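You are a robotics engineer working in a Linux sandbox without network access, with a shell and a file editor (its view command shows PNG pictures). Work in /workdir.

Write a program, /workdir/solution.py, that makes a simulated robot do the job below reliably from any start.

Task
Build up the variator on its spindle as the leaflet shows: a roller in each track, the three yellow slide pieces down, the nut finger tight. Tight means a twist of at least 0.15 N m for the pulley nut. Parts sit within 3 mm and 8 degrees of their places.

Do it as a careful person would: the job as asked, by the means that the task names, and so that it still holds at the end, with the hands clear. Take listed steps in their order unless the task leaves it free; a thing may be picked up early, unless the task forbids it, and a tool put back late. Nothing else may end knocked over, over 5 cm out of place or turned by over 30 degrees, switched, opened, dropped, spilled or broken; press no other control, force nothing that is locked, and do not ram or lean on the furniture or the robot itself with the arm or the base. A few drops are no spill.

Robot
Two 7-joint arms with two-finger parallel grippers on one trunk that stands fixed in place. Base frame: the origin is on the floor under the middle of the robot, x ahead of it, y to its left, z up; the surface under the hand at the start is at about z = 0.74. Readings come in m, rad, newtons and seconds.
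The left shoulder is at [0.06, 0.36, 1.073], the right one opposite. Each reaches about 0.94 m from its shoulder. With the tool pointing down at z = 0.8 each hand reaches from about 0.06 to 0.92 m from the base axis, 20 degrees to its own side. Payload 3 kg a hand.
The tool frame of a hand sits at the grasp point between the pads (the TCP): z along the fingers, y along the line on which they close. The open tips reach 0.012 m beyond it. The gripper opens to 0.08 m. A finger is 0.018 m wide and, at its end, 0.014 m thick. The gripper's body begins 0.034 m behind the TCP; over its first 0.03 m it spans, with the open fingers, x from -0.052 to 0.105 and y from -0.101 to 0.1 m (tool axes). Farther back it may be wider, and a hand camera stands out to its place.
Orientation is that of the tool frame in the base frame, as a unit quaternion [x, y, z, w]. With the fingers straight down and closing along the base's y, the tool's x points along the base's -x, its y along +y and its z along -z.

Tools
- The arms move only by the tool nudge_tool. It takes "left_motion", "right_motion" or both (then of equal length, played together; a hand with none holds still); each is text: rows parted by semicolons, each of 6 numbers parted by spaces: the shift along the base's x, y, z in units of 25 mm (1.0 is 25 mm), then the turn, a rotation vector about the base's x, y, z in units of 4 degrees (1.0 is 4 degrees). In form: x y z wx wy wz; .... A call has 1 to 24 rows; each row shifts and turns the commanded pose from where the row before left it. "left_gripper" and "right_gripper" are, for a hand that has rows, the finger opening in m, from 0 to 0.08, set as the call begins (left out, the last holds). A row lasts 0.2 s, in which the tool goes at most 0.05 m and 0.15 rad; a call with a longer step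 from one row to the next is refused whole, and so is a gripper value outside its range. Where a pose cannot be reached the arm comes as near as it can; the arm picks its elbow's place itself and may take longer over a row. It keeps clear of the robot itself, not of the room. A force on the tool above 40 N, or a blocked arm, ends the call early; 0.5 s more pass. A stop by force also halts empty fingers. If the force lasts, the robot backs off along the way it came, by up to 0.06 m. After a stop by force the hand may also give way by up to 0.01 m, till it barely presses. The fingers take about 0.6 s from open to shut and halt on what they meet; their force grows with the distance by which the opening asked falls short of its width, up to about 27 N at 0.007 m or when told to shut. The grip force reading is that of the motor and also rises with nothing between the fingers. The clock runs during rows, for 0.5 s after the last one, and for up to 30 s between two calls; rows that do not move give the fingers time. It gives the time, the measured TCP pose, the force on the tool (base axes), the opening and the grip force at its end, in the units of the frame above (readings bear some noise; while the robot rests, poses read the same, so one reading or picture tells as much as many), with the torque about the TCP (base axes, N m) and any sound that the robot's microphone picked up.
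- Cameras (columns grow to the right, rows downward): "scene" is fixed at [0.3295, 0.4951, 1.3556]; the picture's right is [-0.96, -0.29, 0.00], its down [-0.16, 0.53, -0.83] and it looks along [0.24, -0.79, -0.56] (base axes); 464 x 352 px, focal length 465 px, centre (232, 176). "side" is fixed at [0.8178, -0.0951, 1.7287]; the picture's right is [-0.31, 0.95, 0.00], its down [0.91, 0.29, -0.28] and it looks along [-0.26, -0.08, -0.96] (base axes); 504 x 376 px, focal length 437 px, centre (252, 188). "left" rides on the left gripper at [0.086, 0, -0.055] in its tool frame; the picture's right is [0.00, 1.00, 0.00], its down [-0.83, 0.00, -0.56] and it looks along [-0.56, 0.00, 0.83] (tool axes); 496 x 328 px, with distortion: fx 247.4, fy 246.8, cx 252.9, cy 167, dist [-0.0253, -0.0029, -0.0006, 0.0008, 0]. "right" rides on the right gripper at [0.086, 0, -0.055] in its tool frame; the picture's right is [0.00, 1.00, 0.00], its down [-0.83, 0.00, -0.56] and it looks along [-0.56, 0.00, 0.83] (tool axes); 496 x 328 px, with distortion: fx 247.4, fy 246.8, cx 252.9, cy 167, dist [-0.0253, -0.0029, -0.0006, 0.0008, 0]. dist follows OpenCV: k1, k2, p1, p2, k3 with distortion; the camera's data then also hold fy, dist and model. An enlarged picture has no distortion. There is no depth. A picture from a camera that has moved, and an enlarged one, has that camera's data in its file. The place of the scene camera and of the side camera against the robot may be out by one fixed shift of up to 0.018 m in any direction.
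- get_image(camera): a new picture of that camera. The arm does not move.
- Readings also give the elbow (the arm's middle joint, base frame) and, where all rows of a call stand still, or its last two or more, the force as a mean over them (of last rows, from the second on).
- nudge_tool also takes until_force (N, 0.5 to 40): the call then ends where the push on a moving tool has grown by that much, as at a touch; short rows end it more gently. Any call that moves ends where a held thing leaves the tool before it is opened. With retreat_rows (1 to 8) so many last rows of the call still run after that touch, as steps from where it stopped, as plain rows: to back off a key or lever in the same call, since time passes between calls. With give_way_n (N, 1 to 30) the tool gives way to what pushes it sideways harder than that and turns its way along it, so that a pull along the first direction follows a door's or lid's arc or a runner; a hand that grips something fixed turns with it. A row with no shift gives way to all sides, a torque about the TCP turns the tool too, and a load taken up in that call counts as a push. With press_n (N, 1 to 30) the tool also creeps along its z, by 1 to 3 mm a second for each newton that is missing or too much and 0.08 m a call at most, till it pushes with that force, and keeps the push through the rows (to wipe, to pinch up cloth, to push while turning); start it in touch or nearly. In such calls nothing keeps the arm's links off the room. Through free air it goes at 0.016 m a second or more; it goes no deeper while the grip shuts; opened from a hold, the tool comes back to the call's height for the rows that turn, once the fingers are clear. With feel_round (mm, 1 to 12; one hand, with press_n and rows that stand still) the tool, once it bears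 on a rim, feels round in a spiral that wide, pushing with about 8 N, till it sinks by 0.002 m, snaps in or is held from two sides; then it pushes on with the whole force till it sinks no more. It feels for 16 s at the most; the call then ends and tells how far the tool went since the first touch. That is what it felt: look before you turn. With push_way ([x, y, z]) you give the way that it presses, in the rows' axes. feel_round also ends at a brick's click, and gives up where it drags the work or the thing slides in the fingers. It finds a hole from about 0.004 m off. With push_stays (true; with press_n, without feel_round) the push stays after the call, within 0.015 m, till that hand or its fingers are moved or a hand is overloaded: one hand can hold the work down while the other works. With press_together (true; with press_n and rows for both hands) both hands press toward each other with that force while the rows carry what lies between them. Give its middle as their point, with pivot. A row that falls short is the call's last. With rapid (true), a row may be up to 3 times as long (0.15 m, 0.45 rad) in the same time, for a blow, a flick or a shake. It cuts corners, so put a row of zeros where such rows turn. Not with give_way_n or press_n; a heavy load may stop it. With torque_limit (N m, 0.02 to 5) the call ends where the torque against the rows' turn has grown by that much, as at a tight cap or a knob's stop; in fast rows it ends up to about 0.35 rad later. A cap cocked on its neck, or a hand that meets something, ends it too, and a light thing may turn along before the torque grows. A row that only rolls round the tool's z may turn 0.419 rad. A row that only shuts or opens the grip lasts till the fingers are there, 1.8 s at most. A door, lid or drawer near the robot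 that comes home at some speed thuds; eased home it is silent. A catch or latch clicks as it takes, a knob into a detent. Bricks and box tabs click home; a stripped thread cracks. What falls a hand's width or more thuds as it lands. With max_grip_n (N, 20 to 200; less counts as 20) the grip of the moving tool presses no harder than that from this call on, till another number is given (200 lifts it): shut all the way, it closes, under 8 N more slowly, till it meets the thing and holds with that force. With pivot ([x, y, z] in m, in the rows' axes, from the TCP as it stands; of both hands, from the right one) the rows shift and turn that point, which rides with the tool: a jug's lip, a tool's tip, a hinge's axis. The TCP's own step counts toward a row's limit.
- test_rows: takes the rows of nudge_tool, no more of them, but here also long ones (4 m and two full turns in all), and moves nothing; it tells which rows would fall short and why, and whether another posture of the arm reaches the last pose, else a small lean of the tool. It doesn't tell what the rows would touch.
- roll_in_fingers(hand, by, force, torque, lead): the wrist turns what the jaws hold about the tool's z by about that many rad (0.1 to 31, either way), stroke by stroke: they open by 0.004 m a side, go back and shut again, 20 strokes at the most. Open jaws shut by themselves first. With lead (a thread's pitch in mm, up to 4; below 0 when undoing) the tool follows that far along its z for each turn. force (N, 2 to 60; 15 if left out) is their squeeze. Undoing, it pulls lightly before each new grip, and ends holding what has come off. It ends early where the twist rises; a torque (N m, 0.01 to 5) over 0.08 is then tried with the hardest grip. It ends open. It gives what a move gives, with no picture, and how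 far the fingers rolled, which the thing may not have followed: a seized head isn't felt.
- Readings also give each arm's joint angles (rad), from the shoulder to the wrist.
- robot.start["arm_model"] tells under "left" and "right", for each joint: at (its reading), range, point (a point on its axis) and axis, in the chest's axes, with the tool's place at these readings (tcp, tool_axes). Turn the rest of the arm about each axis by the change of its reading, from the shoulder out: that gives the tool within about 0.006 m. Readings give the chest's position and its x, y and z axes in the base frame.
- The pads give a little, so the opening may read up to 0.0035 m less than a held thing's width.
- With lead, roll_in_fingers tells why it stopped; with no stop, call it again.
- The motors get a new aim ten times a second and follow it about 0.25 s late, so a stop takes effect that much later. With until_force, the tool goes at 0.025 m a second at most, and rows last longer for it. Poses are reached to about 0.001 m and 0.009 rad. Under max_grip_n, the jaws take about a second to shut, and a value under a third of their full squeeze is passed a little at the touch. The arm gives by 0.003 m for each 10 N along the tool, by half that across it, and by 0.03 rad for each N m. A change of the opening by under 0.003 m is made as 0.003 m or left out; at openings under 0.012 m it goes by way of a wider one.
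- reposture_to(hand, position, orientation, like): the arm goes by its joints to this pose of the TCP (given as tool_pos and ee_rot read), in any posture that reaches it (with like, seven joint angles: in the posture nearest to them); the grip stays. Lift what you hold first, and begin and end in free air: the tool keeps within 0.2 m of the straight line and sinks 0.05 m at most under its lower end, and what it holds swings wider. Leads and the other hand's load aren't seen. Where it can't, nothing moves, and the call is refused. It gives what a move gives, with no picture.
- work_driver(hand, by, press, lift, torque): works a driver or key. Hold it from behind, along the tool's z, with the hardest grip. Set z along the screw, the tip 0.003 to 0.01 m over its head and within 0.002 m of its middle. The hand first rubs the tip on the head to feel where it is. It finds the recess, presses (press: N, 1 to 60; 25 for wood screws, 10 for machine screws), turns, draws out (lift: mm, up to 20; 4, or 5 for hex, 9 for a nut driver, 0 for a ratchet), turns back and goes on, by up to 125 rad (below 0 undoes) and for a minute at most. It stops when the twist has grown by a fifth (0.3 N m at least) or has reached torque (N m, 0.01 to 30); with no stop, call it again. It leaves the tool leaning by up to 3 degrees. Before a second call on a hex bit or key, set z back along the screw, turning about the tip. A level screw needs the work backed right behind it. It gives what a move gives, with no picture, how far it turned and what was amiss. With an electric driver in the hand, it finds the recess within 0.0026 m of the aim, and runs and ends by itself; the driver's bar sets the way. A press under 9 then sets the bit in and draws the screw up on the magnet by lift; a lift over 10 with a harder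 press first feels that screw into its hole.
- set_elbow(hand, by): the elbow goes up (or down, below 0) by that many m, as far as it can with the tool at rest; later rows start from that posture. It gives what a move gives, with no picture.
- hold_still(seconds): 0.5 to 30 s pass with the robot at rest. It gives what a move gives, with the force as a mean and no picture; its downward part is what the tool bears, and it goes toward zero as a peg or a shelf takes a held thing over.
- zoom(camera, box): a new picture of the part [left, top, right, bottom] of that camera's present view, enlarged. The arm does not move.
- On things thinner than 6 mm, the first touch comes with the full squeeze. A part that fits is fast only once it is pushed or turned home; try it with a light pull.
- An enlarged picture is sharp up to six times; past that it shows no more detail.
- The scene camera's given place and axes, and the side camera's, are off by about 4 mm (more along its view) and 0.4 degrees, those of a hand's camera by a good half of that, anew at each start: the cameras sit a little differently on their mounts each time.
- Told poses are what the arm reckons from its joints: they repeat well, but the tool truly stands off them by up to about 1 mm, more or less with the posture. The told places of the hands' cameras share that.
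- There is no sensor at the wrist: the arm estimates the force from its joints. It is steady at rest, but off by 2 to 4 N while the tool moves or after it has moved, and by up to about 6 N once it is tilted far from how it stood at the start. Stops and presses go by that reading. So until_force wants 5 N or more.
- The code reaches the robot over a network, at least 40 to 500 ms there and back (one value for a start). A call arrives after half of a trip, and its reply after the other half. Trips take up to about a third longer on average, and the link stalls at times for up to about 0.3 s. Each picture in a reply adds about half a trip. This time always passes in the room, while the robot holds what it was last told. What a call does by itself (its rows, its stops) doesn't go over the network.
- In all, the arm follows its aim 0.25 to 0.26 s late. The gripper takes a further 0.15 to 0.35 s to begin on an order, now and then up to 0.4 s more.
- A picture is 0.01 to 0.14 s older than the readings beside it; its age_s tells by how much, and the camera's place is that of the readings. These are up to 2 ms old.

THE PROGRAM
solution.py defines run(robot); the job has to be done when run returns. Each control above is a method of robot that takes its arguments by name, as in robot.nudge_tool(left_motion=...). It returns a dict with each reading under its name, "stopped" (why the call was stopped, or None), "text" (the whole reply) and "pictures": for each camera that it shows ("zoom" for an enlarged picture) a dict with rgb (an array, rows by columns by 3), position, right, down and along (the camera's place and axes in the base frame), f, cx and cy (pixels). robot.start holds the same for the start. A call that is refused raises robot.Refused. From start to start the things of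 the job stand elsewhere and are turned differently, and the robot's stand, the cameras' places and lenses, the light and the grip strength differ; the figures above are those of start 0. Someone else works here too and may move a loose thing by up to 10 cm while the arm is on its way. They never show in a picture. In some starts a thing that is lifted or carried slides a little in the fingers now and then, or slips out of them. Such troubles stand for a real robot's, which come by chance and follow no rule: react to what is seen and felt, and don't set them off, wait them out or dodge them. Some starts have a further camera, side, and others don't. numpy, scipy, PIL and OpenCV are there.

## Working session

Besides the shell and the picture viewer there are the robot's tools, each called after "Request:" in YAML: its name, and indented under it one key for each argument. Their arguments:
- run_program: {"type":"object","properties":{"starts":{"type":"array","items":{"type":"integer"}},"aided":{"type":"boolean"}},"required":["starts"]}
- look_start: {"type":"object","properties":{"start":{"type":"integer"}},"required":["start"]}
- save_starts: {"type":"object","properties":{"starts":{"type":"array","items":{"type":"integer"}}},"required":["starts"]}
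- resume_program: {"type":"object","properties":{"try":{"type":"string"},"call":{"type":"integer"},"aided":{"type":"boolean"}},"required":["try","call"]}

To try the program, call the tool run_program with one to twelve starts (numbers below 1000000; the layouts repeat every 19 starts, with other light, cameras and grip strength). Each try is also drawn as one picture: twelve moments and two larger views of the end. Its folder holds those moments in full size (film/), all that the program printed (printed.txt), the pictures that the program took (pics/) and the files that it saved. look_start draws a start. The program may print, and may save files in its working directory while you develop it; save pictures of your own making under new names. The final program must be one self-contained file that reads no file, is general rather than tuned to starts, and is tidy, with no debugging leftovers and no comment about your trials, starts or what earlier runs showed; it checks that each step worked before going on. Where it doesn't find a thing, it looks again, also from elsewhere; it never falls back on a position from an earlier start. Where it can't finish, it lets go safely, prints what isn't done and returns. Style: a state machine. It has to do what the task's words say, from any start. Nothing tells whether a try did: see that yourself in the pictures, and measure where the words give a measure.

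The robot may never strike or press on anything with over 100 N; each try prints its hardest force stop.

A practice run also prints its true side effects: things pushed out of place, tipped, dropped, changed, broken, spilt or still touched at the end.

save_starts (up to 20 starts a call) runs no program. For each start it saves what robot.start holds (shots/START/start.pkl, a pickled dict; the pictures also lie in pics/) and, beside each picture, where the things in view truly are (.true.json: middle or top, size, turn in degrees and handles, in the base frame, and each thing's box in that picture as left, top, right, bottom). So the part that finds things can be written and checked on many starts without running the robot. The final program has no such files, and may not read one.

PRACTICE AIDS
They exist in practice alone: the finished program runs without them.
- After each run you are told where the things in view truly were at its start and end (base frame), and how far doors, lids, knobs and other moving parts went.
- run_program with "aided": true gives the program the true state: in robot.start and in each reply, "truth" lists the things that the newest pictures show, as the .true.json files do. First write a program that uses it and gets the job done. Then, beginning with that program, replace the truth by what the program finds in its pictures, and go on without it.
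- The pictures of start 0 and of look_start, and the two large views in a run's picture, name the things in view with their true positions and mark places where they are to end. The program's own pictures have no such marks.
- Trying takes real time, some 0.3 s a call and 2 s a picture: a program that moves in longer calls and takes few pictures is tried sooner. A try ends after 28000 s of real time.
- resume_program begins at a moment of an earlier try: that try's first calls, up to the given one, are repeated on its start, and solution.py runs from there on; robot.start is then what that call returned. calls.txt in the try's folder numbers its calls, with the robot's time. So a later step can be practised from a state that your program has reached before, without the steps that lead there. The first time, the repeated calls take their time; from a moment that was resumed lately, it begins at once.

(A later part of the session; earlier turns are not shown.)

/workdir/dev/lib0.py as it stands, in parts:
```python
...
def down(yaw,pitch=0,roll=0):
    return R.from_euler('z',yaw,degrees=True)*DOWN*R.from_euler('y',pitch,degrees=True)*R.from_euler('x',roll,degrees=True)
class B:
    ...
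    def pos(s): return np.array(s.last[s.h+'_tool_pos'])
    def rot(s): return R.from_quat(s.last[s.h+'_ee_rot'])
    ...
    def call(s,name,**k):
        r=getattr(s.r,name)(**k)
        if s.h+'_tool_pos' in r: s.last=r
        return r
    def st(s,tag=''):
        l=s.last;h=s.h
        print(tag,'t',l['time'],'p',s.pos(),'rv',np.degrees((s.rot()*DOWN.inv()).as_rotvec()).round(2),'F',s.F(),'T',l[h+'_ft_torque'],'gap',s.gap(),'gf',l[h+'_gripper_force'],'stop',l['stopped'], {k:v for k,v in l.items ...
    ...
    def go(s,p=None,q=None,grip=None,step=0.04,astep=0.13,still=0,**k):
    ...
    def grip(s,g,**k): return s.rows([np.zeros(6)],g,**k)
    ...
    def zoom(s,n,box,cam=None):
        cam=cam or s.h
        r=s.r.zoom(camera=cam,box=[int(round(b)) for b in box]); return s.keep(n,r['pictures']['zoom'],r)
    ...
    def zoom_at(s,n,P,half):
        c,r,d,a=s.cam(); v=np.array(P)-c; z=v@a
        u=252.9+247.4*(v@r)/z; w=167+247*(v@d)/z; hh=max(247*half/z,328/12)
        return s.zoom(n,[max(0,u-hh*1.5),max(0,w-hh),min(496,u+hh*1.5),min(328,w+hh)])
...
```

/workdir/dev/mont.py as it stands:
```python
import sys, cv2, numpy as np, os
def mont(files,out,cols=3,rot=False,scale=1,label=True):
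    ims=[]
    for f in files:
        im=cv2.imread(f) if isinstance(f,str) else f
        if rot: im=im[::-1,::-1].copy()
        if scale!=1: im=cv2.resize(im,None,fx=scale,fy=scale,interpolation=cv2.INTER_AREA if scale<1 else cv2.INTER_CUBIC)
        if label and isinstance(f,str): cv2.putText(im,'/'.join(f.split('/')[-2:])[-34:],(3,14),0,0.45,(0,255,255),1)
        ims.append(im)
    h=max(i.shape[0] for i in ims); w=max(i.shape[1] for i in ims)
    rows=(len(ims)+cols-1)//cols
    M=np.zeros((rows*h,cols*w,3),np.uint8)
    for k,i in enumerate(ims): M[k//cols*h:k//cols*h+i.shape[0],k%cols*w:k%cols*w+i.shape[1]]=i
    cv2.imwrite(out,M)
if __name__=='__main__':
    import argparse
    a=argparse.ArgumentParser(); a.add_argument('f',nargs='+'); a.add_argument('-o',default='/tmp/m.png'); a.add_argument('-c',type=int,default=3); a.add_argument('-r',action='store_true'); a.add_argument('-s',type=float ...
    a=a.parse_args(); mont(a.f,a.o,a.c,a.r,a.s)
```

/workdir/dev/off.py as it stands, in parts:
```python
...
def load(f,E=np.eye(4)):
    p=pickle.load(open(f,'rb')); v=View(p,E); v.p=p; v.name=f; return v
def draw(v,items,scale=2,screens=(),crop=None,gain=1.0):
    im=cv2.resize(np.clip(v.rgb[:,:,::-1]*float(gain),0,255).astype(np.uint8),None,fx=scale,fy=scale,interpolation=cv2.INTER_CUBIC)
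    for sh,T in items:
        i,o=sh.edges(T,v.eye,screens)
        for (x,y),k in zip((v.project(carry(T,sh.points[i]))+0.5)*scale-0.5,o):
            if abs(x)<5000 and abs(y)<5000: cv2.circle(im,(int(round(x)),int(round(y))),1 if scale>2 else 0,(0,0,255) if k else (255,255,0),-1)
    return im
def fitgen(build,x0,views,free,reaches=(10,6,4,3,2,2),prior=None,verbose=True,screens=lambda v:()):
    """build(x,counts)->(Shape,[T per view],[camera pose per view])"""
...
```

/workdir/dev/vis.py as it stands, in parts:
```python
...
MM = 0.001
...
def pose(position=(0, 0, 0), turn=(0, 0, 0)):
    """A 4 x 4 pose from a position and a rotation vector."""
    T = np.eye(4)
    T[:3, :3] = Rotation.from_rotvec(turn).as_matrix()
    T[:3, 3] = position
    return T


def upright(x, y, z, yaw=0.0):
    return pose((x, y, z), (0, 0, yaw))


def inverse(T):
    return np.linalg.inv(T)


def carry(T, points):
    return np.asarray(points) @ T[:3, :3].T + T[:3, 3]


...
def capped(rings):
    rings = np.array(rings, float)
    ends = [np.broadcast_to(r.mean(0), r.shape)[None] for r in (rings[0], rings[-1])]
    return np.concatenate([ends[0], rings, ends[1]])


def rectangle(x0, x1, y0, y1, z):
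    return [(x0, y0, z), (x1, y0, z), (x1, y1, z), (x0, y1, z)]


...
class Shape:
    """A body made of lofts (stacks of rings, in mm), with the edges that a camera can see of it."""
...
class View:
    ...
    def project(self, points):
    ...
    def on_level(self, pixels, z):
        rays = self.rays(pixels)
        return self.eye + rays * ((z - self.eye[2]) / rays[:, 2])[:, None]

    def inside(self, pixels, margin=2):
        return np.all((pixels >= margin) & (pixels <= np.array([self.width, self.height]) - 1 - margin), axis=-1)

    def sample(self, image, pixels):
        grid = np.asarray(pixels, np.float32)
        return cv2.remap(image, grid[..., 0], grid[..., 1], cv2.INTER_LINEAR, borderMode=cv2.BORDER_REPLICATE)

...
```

Request:
run_program:
  starts: [0,1,6,15]
  aided: true

```text
start 0: the program ran to its end; ended at 10 s after 17 calls; force stops 0; side effects: none; picture: runs/005_start0/film.png
truly, at the start (base frame, m): pulley boss middle [0.536, -0.164, 0.755], turned -128.0 degrees; sliding sheave middle [0.694, -0.342, 0.76], turned -125.0 degrees; roller weight middle [0.762, -0.122, 0.749], turned -148.0 degrees; roller weight middle [0.757, -0.016, 0.749], turned -145.0 degrees; roller weight middle [0.832, 0.016, 0.749], turned 113.0 degrees; roller weight middle [0.509, -0.063, 0.749], turned -89.0 degrees; roller weight middle [0.488, 0.022, 0.749], turned 47.0 degrees; roller weight middle [0.712, -0.143, 0.749], turned -82.0 degrees; ramp plate middle [0.512, -0.415, 0.753], turned 12.0 degrees; slide piece middle [0.561, -0.083, 0.748], turned 138.0 degrees; slide piece middle [0.447, -0.186, 0.748], turned -133.0 degrees; slide piece middle [0.54, 0.039, 0.748], turned 37.0 degrees; pulley washer middle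 [0.771, -0.163, 0.747], turned -85.0 degrees; pulley nut middle [0.549, -0.223, 0.747], turned -29.0 degrees; steel plate middle [0.49, 0.117, 0.751], turned -90.0 degrees; release bearing middle [0.49, 0.227, 0.745], turned -90.0 degrees
truly, at the end (base frame, m): pulley boss middle [0.536, -0.164, 0.755], turned -128.0 degrees; sliding sheave middle [0.694, -0.342, 0.76], turned -125.0 degrees; roller weight middle [0.762, -0.122, 0.749], turned -148.0 degrees; roller weight middle [0.757, -0.016, 0.749], turned -145.0 degrees; roller weight middle [0.832, 0.016, 0.749], turned 113.0 degrees; roller weight middle [0.509, -0.063, 0.749], turned -89.0 degrees; roller weight middle [0.488, 0.022, 0.749], turned 47.0 degrees; roller weight middle [0.712, -0.143, 0.749], turned -82.0 degrees; ramp plate middle [0.512, -0.415, 0.753], turned 12.0 degrees; slide piece middle [0.561, -0.083, 0.748], turned 138.0 degrees; slide piece middle [0.447, -0.186, 0.748], turned -133.0 degrees; slide piece middle [0.54, 0.039, 0.748], turned 37.0 degrees; pulley washer middle [0.771, -0.163, 0.747], turned -85.0 degrees; pulley nut middle [0.549, -0.223, 0.747], turned -29.0 degrees; leaflet middle [0.904, -0.232, 0.873], turned -90.0 degrees; friction plate middle [0.491, 0.343, 0.752], turned -90.0 degrees
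left t 2.3 p [0.3992 0.3601 1.0993] rv [-0.23 -0.11  0.  ] F [-1.4 -0.6  0.4] T [0.12, -0.21, 0.11] gap 0.08 gf 0.0 stop None {}
elbow [0.063, -0.351, 1.399]
 t 3.8 p [ 0.4496 -0.2494  1.0508] rv [ 0.12 24.82  0.  ] F [-1.1  2.3  1.6] T [-0.16, -0.16, 0.11] gap 0.0 gf 19.8 stop None {}
[0.124, -0.147, 0.101, 2.244, 0.108, 1.466, 0.187] [0.0941, -0.347, 1.3978]
 t 7.9 p [ 0.6204 -0.2502  1.0487] rv [ 0.   25.29  0.  ] F [-0.1  1.2  1.1] T [-0.14, -0.11, -0.06] gap 0.0 gf 20.8 stop None {}
[0.101, 0.368, 0.077, 1.581, 0.049, 1.628, 0.173] [0.2489, -0.334, 1.338]

start 1: the program ran to its end; ended at 9 s after 17 calls; force stops 0; side effects: none; picture: runs/005_start1/film.png
truly, at the start (base frame, m): pulley boss middle [0.56, -0.129, 0.755], turned 164.0 degrees; sliding sheave middle [0.736, -0.396, 0.76], turned 99.0 degrees; roller weight middle [0.549, -0.3, 0.749], turned 146.0 degrees; roller weight middle [0.856, -0.445, 0.749], turned 58.0 degrees; roller weight middle [0.865, -0.221, 0.749], turned 33.0 degrees; roller weight middle [0.619, -0.183, 0.749], turned -141.0 degrees; roller weight middle [0.55, -0.224, 0.749], turned 158.0 degrees; roller weight middle [0.834, -0.173, 0.749], turned 100.0 degrees; ramp plate middle [0.551, -0.407, 0.757], turned -122.0 degrees; slide piece middle [0.616, -0.297, 0.748], turned 12.0 degrees; slide piece middle [0.738, -0.29, 0.748], turned -52.0 degrees; slide piece middle [0.603, -0.218, 0.748], turned 167.0 degrees; pulley washer middle [0.765, -0.155, 0.741], turned -71.0 degrees; pulley nut middle [0.854, -0.321, 0.747], turned -42.0 degrees; steel plate middle [0.54, 0.067, 0.751], turned -90.0 degrees; release bearing middle [0.54, 0.177, 0.745], turned -90.0 degrees
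truly, at the end (base frame, m): pulley boss middle [0.56, -0.129, 0.755], turned 164.0 degrees; sliding sheave middle [0.736, -0.396, 0.76], turned 99.0 degrees; roller weight middle [0.549, -0.3, 0.749], turned 146.0 degrees; roller weight middle [0.856, -0.445, 0.749], turned 58.0 degrees; roller weight middle [0.865, -0.221, 0.749], turned 33.0 degrees; roller weight middle [0.619, -0.183, 0.749], turned -141.0 degrees; roller weight middle [0.55, -0.224, 0.749], turned 158.0 degrees; roller weight middle [0.834, -0.173, 0.749], turned 100.0 degrees; ramp plate middle [0.551, -0.407, 0.757], turned -122.0 degrees; slide piece middle [0.616, -0.297, 0.748], turned 12.0 degrees; slide piece middle [0.738, -0.29, 0.748], turned -52.0 degrees; slide piece middle [0.603, -0.218, 0.748], turned 167.0 degrees; pulley washer middle [0.765, -0.155, 0.741], turned -71.0 degrees; pulley nut middle [0.854, -0.321, 0.747], turned -42.0 degrees; lifter plate middle [0.538, 0.404, 0.753], turned -90.0 degrees; friction plate middle [0.541, 0.293, 0.752], turned -90.0 degrees
left t 2.4 p [0.3993 0.3596 1.0995] rv [-0.23  0.    0.  ] F [ 0.1  0.5 -2.4] T [-0.01, -0.05, 0.04] gap 0.0799 gf 0.0 stop None {}
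elbow [-0.1481, -0.3751, 1.324]
 t 4.8 p [ 0.4487 -0.2511  1.0508] rv [-0.12 24.96 -0.12] F [-0.2 -0.3  0.4] T [0.1, 0.07, 0.04] gap 0.0 gf 20.8 stop None {}
[0.145, -0.148, 0.079, 2.248, 0.103, 1.468, 0.188] [0.0929, -0.3489, 1.3981]
 t 7.6 p [ 0.62   -0.2503  1.0497] rv [-0.12 24.96 -0.12] F [-0.3 -0.3  0.5] T [-0.03, -0.06, 0.05] gap 0.0 gf 20.8 stop None {}
[0.12, 0.365, 0.056, 1.585, 0.054, 1.623, 0.169] [0.2481, -0.3329, 1.3392]

start 6: the program ran to its end; ended at 9 s after 17 calls; force stops 0; side effects: none; picture: runs/005_start6/film.png
truly, at the start (base frame, m): pulley boss middle [0.333, -0.259, 0.755], turned -48.0 degrees; sliding sheave middle [0.588, -0.535, 0.76], turned -16.0 degrees; roller weight middle [0.319, -0.145, 0.749], turned -176.0 degrees; roller weight middle [0.601, -0.188, 0.749], turned 29.0 degrees; roller weight middle [0.309, -0.195, 0.749], turned 103.0 degrees; roller weight middle [0.523, -0.204, 0.749], turned -77.0 degrees; roller weight middle [0.683, -0.31, 0.749], turned 96.0 degrees; roller weight middle [0.323, -0.35, 0.749], turned -139.0 degrees; ramp plate middle [0.334, -0.535, 0.747], turned 115.0 degrees; slide piece middle [0.477, -0.48, 0.748], turned -171.0 degrees; slide piece middle [0.474, -0.381, 0.748], turned 54.0 degrees; slide piece middle [0.558, -0.217, 0.748], turned 120.0 degrees; pulley washer middle [0.629, -0.313, 0.741], turned -112.0 degrees; pulley nut middle [0.573, -0.334, 0.747], turned 141.0 degrees; steel plate middle [0.465, 0.017, 0.751], turned -90.0 degrees; steel plate middle [0.59, 0.017, 0.751], turned -90.0 degrees
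truly, at the end (base frame, m): pulley boss middle [0.333, -0.259, 0.755], turned -48.0 degrees; sliding sheave middle [0.588, -0.535, 0.76], turned -16.0 degrees; roller weight middle [0.319, -0.145, 0.749], turned -176.0 degrees; roller weight middle [0.601, -0.188, 0.749], turned 29.0 degrees; roller weight middle [0.309, -0.195, 0.749], turned 103.0 degrees; roller weight middle [0.523, -0.204, 0.749], turned -77.0 degrees; roller weight middle [0.683, -0.31, 0.749], turned 96.0 degrees; roller weight middle [0.323, -0.35, 0.749], turned -139.0 degrees; ramp plate middle [0.334, -0.535, 0.747], turned 115.0 degrees; slide piece middle [0.477, -0.48, 0.748], turned -171.0 degrees; slide piece middle [0.474, -0.381, 0.748], turned 54.0 degrees; slide piece middle [0.558, -0.217, 0.748], turned 120.0 degrees; pulley washer middle [0.629, -0.313, 0.741], turned -112.0 degrees; pulley nut middle [0.573, -0.334, 0.747], turned 141.0 degrees; leaflet middle [0.822, -0.331, 0.873], turned -90.0 degrees; steel plate middle [0.59, 0.017, 0.751], turned -90.0 degrees
left t 2.8 p [0.3991 0.3597 1.1006] rv [-0.23 -0.11  0.  ] F [ 1.8 -3.5  0.3] T [0.34, 0.22, -0.09] gap 0.0799 gf 0.1 stop None {}
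elbow [-0.1341, -0.3959, 1.333]
 t 5.1 p [ 0.4491 -0.2511  1.0509] rv [ 0.12 24.96 -0.23] F [ 0.1 -0.3 -1.1] T [0.0, 0.18, -0.01] gap 0.0 gf 25.9 stop None {}
[0.307, -0.147, -0.079, 2.248, 0.089, 1.466, 0.208] [0.095, -0.356, 1.398]
 t 8.2 p [ 0.6205 -0.2495  1.0497] rv [-0.12 25.07  0.35] F [ 0.5 -2.7 -0.7] T [0.11, -0.04, -0.02] gap 0.0 gf 26.0 stop None {}
[0.253, 0.368, -0.099, 1.581, 0.098, 1.628, 0.131] [0.246, -0.32, 1.338]

start 15: the program ran to its end; ended at 11 s after 17 calls; force stops 0; side effects: none; picture: runs/005_start15/film.png
truly, at the start (base frame, m): pulley boss middle [0.403, -0.539, 0.755], turned -23.0 degrees; sliding sheave middle [0.547, -0.506, 0.76], turned -65.0 degrees; roller weight middle [0.301, -0.25, 0.749], turned -46.0 degrees; roller weight middle [0.39, -0.134, 0.749], turned 91.0 degrees; roller weight middle [0.627, -0.194, 0.749], turned -7.0 degrees; roller weight middle [0.66, -0.157, 0.749], turned -114.0 degrees; roller weight middle [0.391, -0.192, 0.749], turned 115.0 degrees; roller weight middle [0.312, -0.084, 0.749], turned 137.0 degrees; ramp plate middle [0.391, -0.411, 0.757], turned -10.0 degrees; slide piece middle [0.65, -0.262, 0.748], turned 166.0 degrees; slide piece middle [0.374, -0.296, 0.748], turned 96.0 degrees; slide piece middle [0.552, -0.196, 0.748], turned -3.0 degrees; pulley washer middle [0.603, -0.272, 0.751], turned -118.0 degrees; pulley nut middle [0.503, -0.395, 0.747], turned 4.0 degrees; steel plate middle [0.34, 0.017, 0.751], turned -90.0 degrees; steel plate middle [0.465, 0.017, 0.751], turned -90.0 degrees
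truly, at the end (base frame, m): pulley boss middle [0.403, -0.539, 0.755], turned -23.0 degrees; sliding sheave middle [0.547, -0.506, 0.76], turned -65.0 degrees; roller weight middle [0.301, -0.25, 0.749], turned -46.0 degrees; roller weight middle [0.39, -0.134, 0.749], turned 91.0 degrees; roller weight middle [0.627, -0.194, 0.749], turned -7.0 degrees; roller weight middle [0.66, -0.157, 0.749], turned -114.0 degrees; roller weight middle [0.391, -0.192, 0.749], turned 115.0 degrees; roller weight middle [0.312, -0.084, 0.749], turned 137.0 degrees; ramp plate middle [0.391, -0.411, 0.757], turned -10.0 degrees; slide piece middle [0.65, -0.262, 0.748], turned 166.0 degrees; slide piece middle [0.374, -0.296, 0.748], turned 96.0 degrees; slide piece middle [0.552, -0.196, 0.748], turned -3.0 degrees; pulley washer middle [0.603, -0.272, 0.751], turned -118.0 degrees; pulley nut middle [0.503, -0.395, 0.747], turned 4.0 degrees; leaflet middle [0.811, -0.214, 0.873], turned -92.0 degrees; lifter plate middle [0.338, 0.354, 0.753], turned -90.0 degrees
left t 3.6 p [0.4    0.3595 1.1008] rv [ 0.11  0.   -0.11] F [ 0.9 -0.4  0.7] T [-0.17, 0.19, 0.01] gap 0.0801 gf 0.0 stop None {}
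elbow [-0.121, -0.3601, 1.345]
 t 5.5 p [ 0.4501 -0.2493  1.0497] rv [-0.12 25.07 -0.12] F [-1.2 -0.3 -1.3] T [-0.04, -0.25, 0.13] gap 0.0 gf 23.2 stop None {}
[0.096, -0.14, 0.129, 2.241, 0.108, 1.471, 0.187] [0.096, -0.346, 1.3971]
 t 9.0 p [ 0.6205 -0.2509  1.0506] rv [ 0.23 24.96  0.  ] F [0.7 0.  1.3] T [-0.22, -0.18, 0.05] gap 0.0 gf 21.9 stop None {}
[0.079, 0.365, 0.103, 1.583, 0.044, 1.623, 0.176] [0.248, -0.3369, 1.3392]
```

```bash
cd /workdir; ls runs; python3 dev/mont.py runs/*_start{1,6,15}/s0.png runs/*_start{1,6,15}/s1.png -c 3 -s 1.3
```

```text
002_start0
003_start0
004_start0
005_start0
005_start1
005_start15
005_start6
```

View /tmp/m.png

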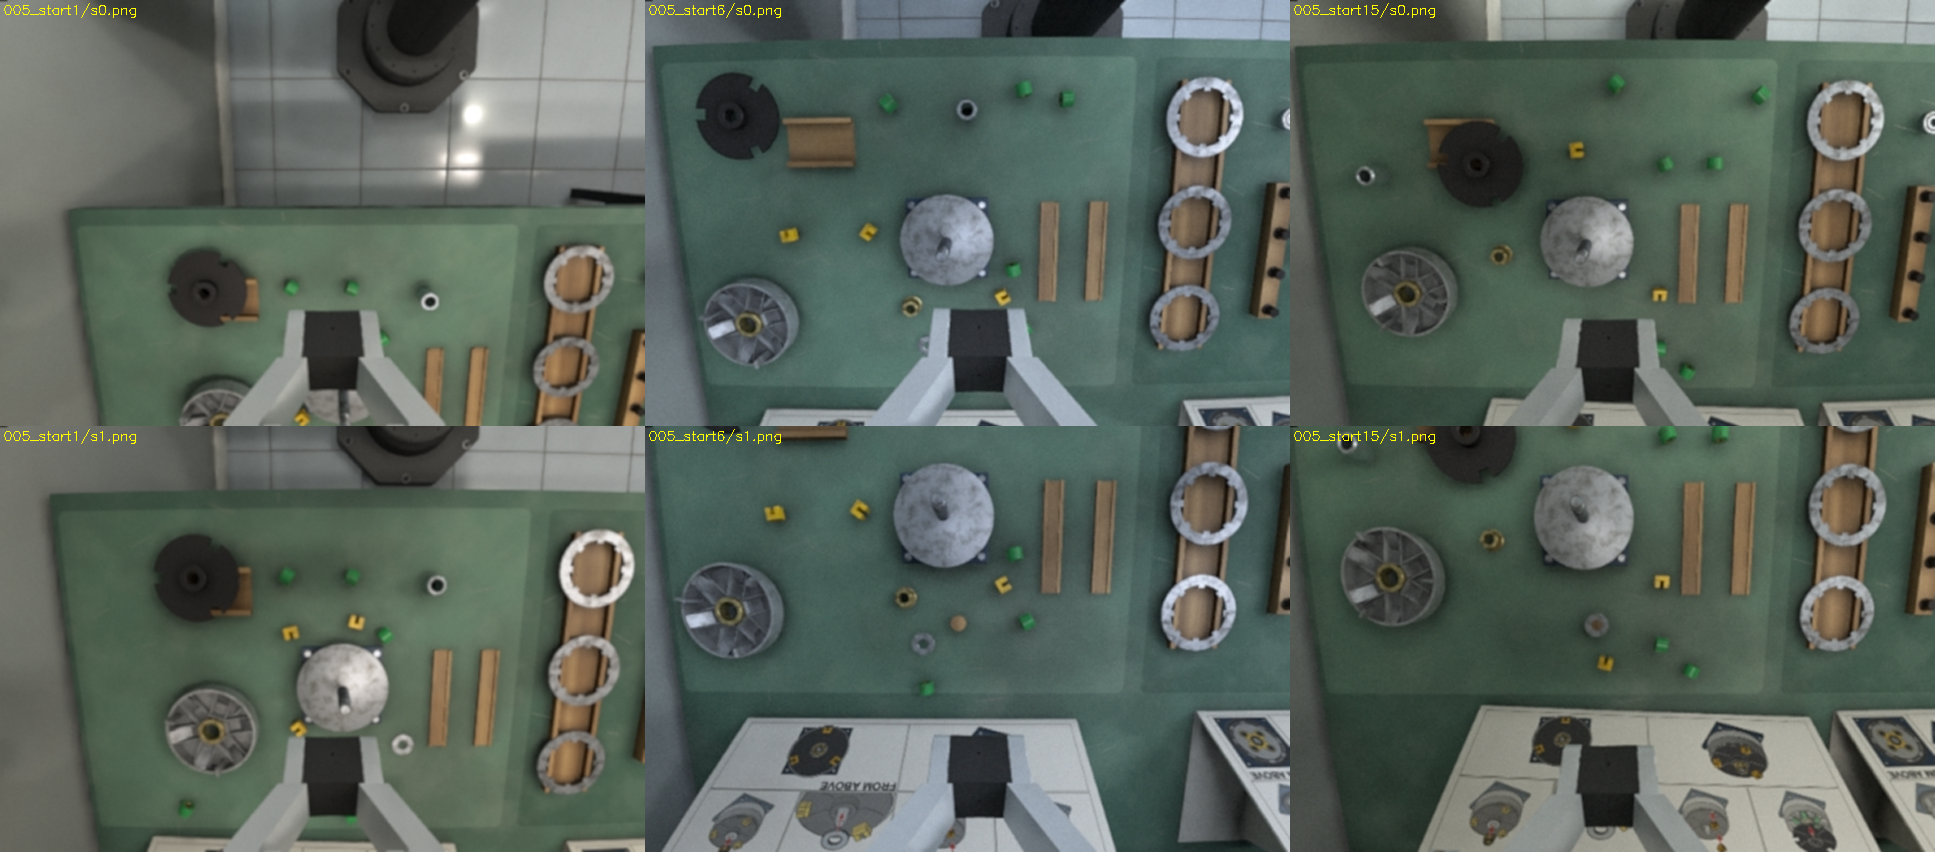

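```bash
cd /workdir/dev; cat > m3.py <<'E'
from off import *
S={0:(0.6326,-0.1845),1:(0.6826,-0.2345),6:(0.4826,-0.2845),15:(0.4826,-0.2845)}
ims=[]
for s in (0,6):
    x0,y0=S[s]
    for z,k in ((0.74,1),):
        X,Y=np.meshgrid(x0+np.arange(-260,340)*MM,y0+np.arange(-480,420)*MM,indexing='ij')
        P=np.stack([X,Y,X*0+z],-1)
        o=[]
        for k in (0,1):
            v=load(f'../runs/005_start{s}/s{k}.pkl'); o.append(v.sample(v.rgb,v.project(P))[:,:,::-1]*v.inside(v.project(P))[...,None])
        im=np.where((X<x0+(-0.08 if s==0 else 0.02))[...,None],o[0],o[1]).astype(np.uint8).copy()
        for a in range(-200,340,100): cv2.line(im,(0,a+260),(900,a+260),(0,255,255),1); cv2.putText(im,str(a),(0,a+258),0,0.4,(0,255,255))
        for a in range(-400,420,100): cv2.line(im,(a+480,0),(a+480,600),(0,255,255),1); cv2.putText(im,str(a),(a+482,10),0,0.4,(0,255,255))
        ims.append(im)
mont(ims,'/tmp/m.png',2)
for s,px in ((1,[(218,20),(222,190),(232,20),(235,200)]),):
    v=load(f'../runs/005_start{s}/s0.pkl'); print(v.on_level(np.array(px)/1.3,0.0), v.on_level(np.array(px)/1.3,0.08))
v=load('../runs/005_start1/s0.pkl'); print(v.on_level(np.array([(68,210),(105,420)])/1.3,0.74))
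E
python3 m3.py
```

```text
[[-0.076 -0.615  0.   ]
 [ 0.486 -0.629  0.   ]
 [-0.075 -0.569  0.   ]
 [ 0.522 -0.584  0.   ]] [[-0.043 -0.59   0.08 ]
 [ 0.48  -0.602  0.08 ]
 [-0.042 -0.546  0.08 ]
 [ 0.513 -0.56   0.08 ]]
[[ 0.451 -0.583  0.74 ]
 [ 0.758 -0.574  0.74 ]]
```

View /tmp/m.png

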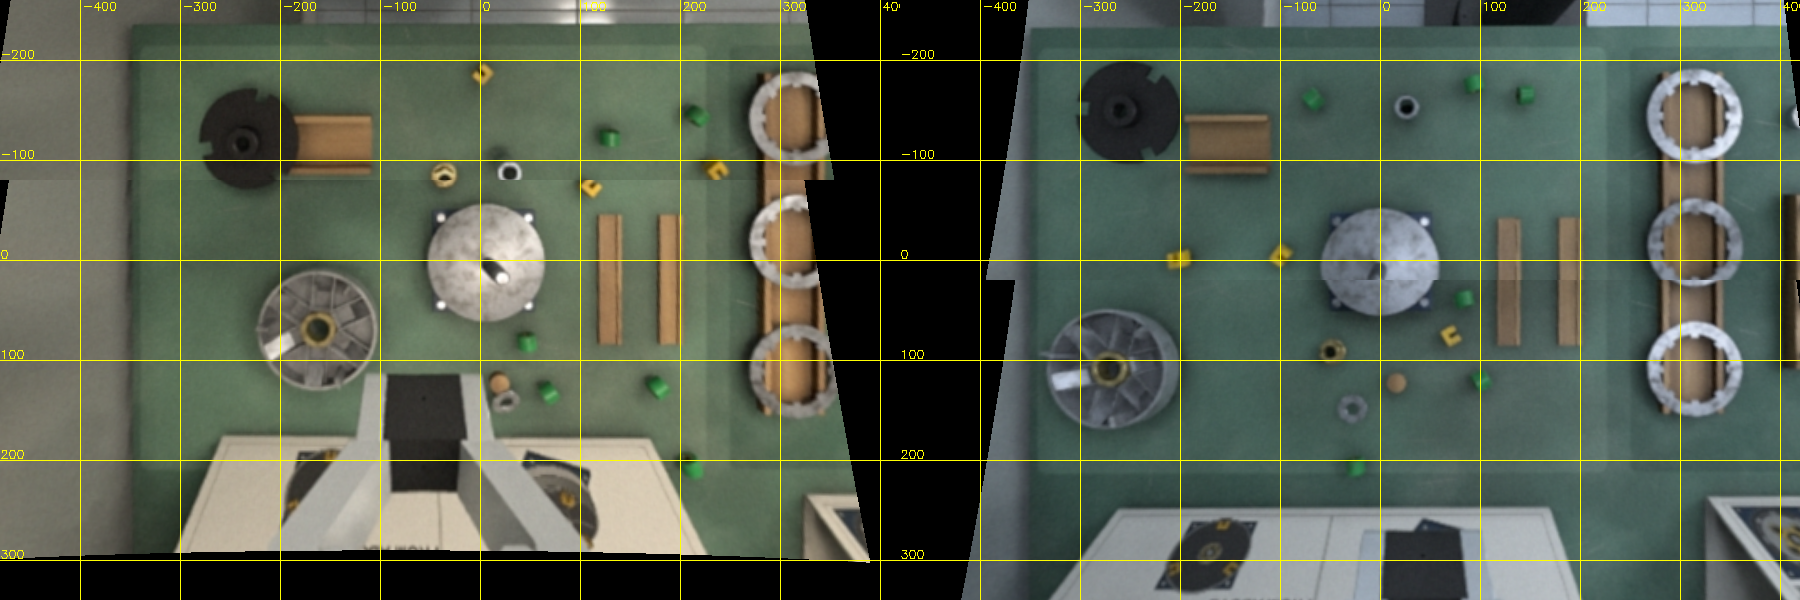

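```bash
cd /workdir/dev; cat > e4.py <<'E'
def run(robot):
    l=B(robot,'left'); l.go([0.40,0.36,1.10],down(0))
    b=B(robot); b.last=l.last
    b.go([0.5,-0.2,0.95],down(0),grip=0.03)
    l.last=b.last
    l.go([0.5,0.2,1.03],down(-90,-35)); l.st()
    b.last=l.last
    for yaw in (0,90,180):
        b.go([0.5,-0.2,0.95],down(yaw)); b.st()
        l.last=b.last
        l.zoom_at(f'h{yaw}',[0.5,-0.2,1.07],0.17); l.zoom_at(f'hz{yaw}',[0.5,-0.2,0.98],0.06)
        pickle.dump((b.pos(),b.rot().as_quat(),b.last['right_joint angles']),open(f'hp{yaw}.pkl','wb'))
    for g in (0.08,0.03,0.016,0.0):
        b.grip(g); b.zoom(f'fz{int(g*1000)}',[160,205,346,328] if g<0.05 else [100,205,286,328])
    b.go([0.5,-0.2,0.95],down(0)); print(b.last['right_joint angles'],b.last['right_elbow'])
    r=b.call('set_elbow',hand='right',by=0.1); b.st(); print(b.last['right_joint angles'],b.last['right_elbow'])
    j=list(b.last['right_joint angles']); j[0]+=0.4; j[2]-=0.4
    r=b.call('reposture_to',hand='right',position=[0.6,-0.2,0.95],orientation=down(60).as_quat().tolist(),like=j); b.st(); print(j,b.last['right_joint angles'],b.last['right_elbow'])
    r=b.call('set_elbow',hand='right',by=0.1); b.st(); print(b.last['right_joint angles'],b.last['right_elbow'])
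E
cat lib0.py e4.py > ../solution.py
```

```text
(no output)
```

Request:
run_program:
  starts: [0]

```text
start 0: the program ran to its end; ended at 35 s after 25 calls; force stops 0; side effects: none; picture: runs/006_start0/film.png
truly, at the start (base frame, m): pulley boss middle [0.536, -0.164, 0.755], turned -128.0 degrees; sliding sheave middle [0.694, -0.342, 0.76], turned -125.0 degrees; roller weight middle [0.762, -0.122, 0.749], turned -148.0 degrees; roller weight middle [0.757, -0.016, 0.749], turned -145.0 degrees; roller weight middle [0.832, 0.016, 0.749], turned 113.0 degrees; roller weight middle [0.509, -0.063, 0.749], turned -89.0 degrees; roller weight middle [0.488, 0.022, 0.749], turned 47.0 degrees; roller weight middle [0.712, -0.143, 0.749], turned -82.0 degrees; ramp plate middle [0.512, -0.415, 0.753], turned 12.0 degrees; slide piece middle [0.561, -0.083, 0.748], turned 138.0 degrees; slide piece middle [0.447, -0.186, 0.748], turned -133.0 degrees; slide piece middle [0.54, 0.039, 0.748], turned 37.0 degrees; pulley washer middle [0.771, -0.163, 0.747], turned -85.0 degrees; pulley nut middle [0.549, -0.223, 0.747], turned -29.0 degrees; steel plate middle [0.49, 0.117, 0.751], turned -90.0 degrees; release bearing middle [0.49, 0.227, 0.745], turned -90.0 degrees
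truly, at the end (base frame, m): pulley boss middle [0.536, -0.164, 0.755], turned -128.0 degrees; sliding sheave middle [0.694, -0.342, 0.76], turned -125.0 degrees; roller weight middle [0.762, -0.122, 0.749], turned -148.0 degrees; roller weight middle [0.757, -0.016, 0.749], turned -145.0 degrees; roller weight middle [0.832, 0.016, 0.749], turned 113.0 degrees; roller weight middle [0.509, -0.063, 0.749], turned -89.0 degrees; roller weight middle [0.488, 0.022, 0.749], turned 47.0 degrees; roller weight middle [0.712, -0.143, 0.749], turned -82.0 degrees; ramp plate middle [0.512, -0.415, 0.753], turned 12.0 degrees; slide piece middle [0.561, -0.083, 0.748], turned 138.0 degrees; slide piece middle [0.447, -0.186, 0.748], turned -133.0 degrees; slide piece middle [0.54, 0.039, 0.748], turned 37.0 degrees; pulley washer middle [0.771, -0.163, 0.747], turned -85.0 degrees; pulley nut middle [0.549, -0.223, 0.747], turned -29.0 degrees; clutch bolt middle [0.578, 0.223, 0.755], turned -90.0 degrees; release bearing middle [0.49, 0.227, 0.745], turned -90.0 degrees
 t 7.1 p [0.5003 0.1996 1.0313] rv [-27.35 -27.22 -87.46] F [-1.2  0.5 -2.7] T [-0.23, -0.08, 0.19] gap 0.08 gf 0.1 stop None {}
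 t 8.0 p [ 0.5003 -0.2004  0.9499] rv [0.   0.23 0.  ] F [-0.1  1.9  1.1] T [-0.25, -0.07, 0.08] gap 0.0295 gf 0.0 stop None {}
 t 11.9 p [ 0.5006 -0.2     0.9495] rv [ 0.38  0.13 90.  ] F [ 0.5  2.6 -0.8] T [-0.36, 0.09, -0.04] gap 0.0295 gf 0.1 stop None {}
 t 16.2 p [ 0.5008 -0.2004  0.9497] rv [  0.54  -0.54 179.77] F [-2.5  2.   0.5] T [-0.16, -0.3, 0.0] gap 0.0295 gf 0.0 stop None {}
[0.161, -0.052, 0.188, 2.478, 0.014, 0.712, 0.335] [0.121, -0.334, 1.393]
 t 31.1 p [ 0.5005 -0.2001  0.9499] rv [ 0.   -0.11  0.34] F [-1.1  1.6  0.2] T [-0.21, -0.21, 0.01] gap 0.0 gf 21.3 stop None {'right hand out of reach, approached as far as the arm can': 'row 1'}
[0.161, -0.052, 0.188, 2.478, 0.014, 0.712, 0.333] [0.121, -0.334, 1.393]
 t 33.4 p [ 0.5998 -0.2     0.9496] rv [ 0.   -0.12 60.1 ] F [-1.5  1.2  0.7] T [-0.1, -0.28, -0.09] gap 0.0 gf 21.2 stop None {}
[0.561, -0.052, -0.21200000000000002, 2.478, 0.014, 0.712, 0.333] [-0.197, 0.223, 0.496, 2.149, -0.148, 0.798, -0.656] [0.2059, -0.3491, 1.3649]
 t 34.4 p [ 0.5997 -0.1998  0.9497] rv [-0.12 -0.24 59.9 ] F [-1.5  1.2  0.8] T [-0.11, -0.28, -0.1] gap 0.0 gf 20.9 stop None {'right hand out of reach, approached as far as the arm can': 'row 1'}
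[-0.195, 0.222, 0.494, 2.15, -0.148, 0.796, -0.654] [0.205, -0.349, 1.365]
```

```bash
cd /workdir/dev; cat > m4.py <<'E'
from off import *
ims=[]
for n in ('h','hz'):
  for yaw in (0,90,180):
    v=load(f'../runs/006_start0/{n}{yaw}.pkl'); p,q,j=pickle.load(open(f'../runs/006_start0/hp{yaw}.pkl','rb'))
    T=pose(p,Rotation.from_quat(q).as_rotvec())
    sc=1.33
    im=cv2.resize(v.rgb[:,:,::-1],None,fx=sc,fy=sc,interpolation=cv2.INTER_CUBIC)
    st=50 if n=='h' else 20
    ax=0 if yaw!=90 else 1
    for a in range(-200,201,st):
        for z0,z1,a0,a1 in ((-300,12,a,a),(a-100,a-100,-200,200)):
            P=np.zeros((2,3)); P[:,2]=z0,z1; P[:,ax]=a0,a1
            u=(v.project(carry(T,P*MM))*sc).astype(int); cv2.line(im,tuple(u[0]),tuple(u[1]),(0,0,255) if (a0==0 or z0==0) else (0,200,200),1)
    ims.append(im)
mont(ims,'/tmp/m.png',3)
E
python3 m4.py
```

```text
(no output)
```

View /tmp/m.png

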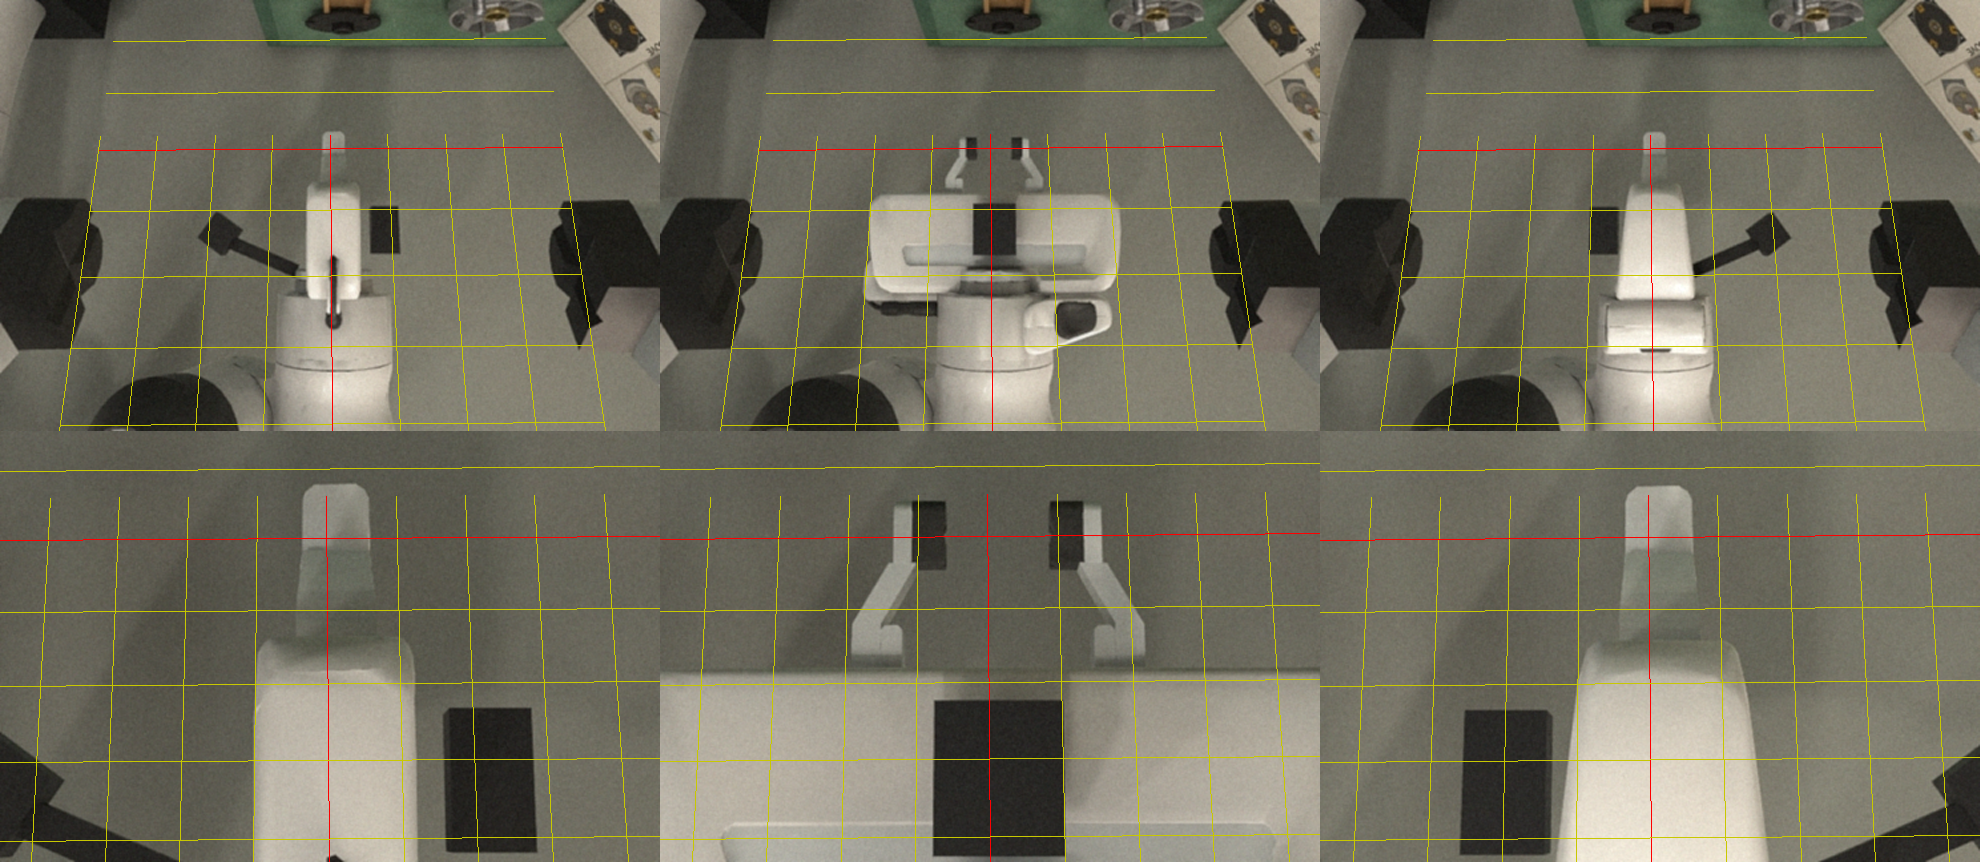

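```bash
cd /workdir/dev; cat > m5.py <<'E'
from off import *
import glob
np.set_printoptions(precision=5)
M=[]
for f in sorted(glob.glob('../runs/004_start0/cal_*.pkl')+glob.glob('../runs/005_*/s?.pkl')):
    v=load(f); T=pose(v.p['tcp'],Rotation.from_quat(v.p['quat']).as_rotvec()); m=inverse(T)@v.told
    M.append(np.r_[m[:3,3]*1000,m[:3,2],m[:3,0]])
M=np.array(M); print(M.mean(0),M.std(0))
mount=np.eye(4); mount[:3,3]=0.0857,0,-0.0551; mount[:3,:3]=np.array([[0,1,0],[-0.8268,0,-0.5625],[-0.5625,0,0.8268]]).T
E0=pose(np.array([-2.07,1.67,0.4])*MM,np.radians([-0.07,0.19,0]))
V=[load(f'../runs/006_start0/fz{g}.pkl') for g in (30,16,0,80)]+[load(f'../runs/004_start0/fz{g}.pkl') for g in (4,2)]
def build(x,c):
    o=[capped([rectangle(-x['w'],x['w'],x['y0'],x['y1'],x['z0']),rectangle(-x['w'],x['w'],x['y0'],x['y1'],x['z2']),rectangle(-x['w2'],x['w2'],x['y0'],x['y1'],x['z1'])]),
       capped([rectangle(-x['w3'],x['w3'],x['y1'],x['y2'],x['z3']),rectangle(-x['w3'],x['w3'],x['y1'],x['y2'],x['z2']),rectangle(-x['w2'],x['w2'],x['y1'],x['y2'],x['z1'])])]
    return Shape(o,0.5,c),[upright(0,k*v.p['gap']/2,0,0 if k>0 else np.pi) for v in V for k in (1,-1)],[mount@E0]*len(V)*2
x=dict(w=9.,w2=7.5,w3=9.,y0=0.,y1=9.,y2=14.,z0=-9.,z1=10.5,z2=9.,z3=-7.)
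VV=[v for v in V for k in (1,-1)]
x=fitgen(build,x,VV,'w w3 y0 y1 y2 z0 z2 z3'.split(),reaches=(12,8,6,4,3,2))
sh,Ts,_=build(x,None)
mont([draw(v,[(sh,Ts[2*i]),(sh,Ts[2*i+1])],1.5,gain=1.8) for i,v in enumerate(V[:4])],'/tmp/m.png',2)
E
python3 m5.py
```

```text
[ 85.665     0.02266 -55.03452  -0.56253   0.00034   0.82677  -0.00047   1.       -0.00073] [0.23859 0.18185 0.28448 0.00126 0.00109 0.00086 0.00096 0.      0.00123]
{'w': 8.81, 'w3': 8.9, 'y0': -0.02, 'y1': 9.32, 'y2': 14.32, 'z0': -6.96, 'z2': 8.0, 'z3': -7.3}
median res [0.74, 0.48, 0.73, 0.5, 0.48, 0.87, None, 0.41, 0.96, 0.46, 0.84, 0.62]
```

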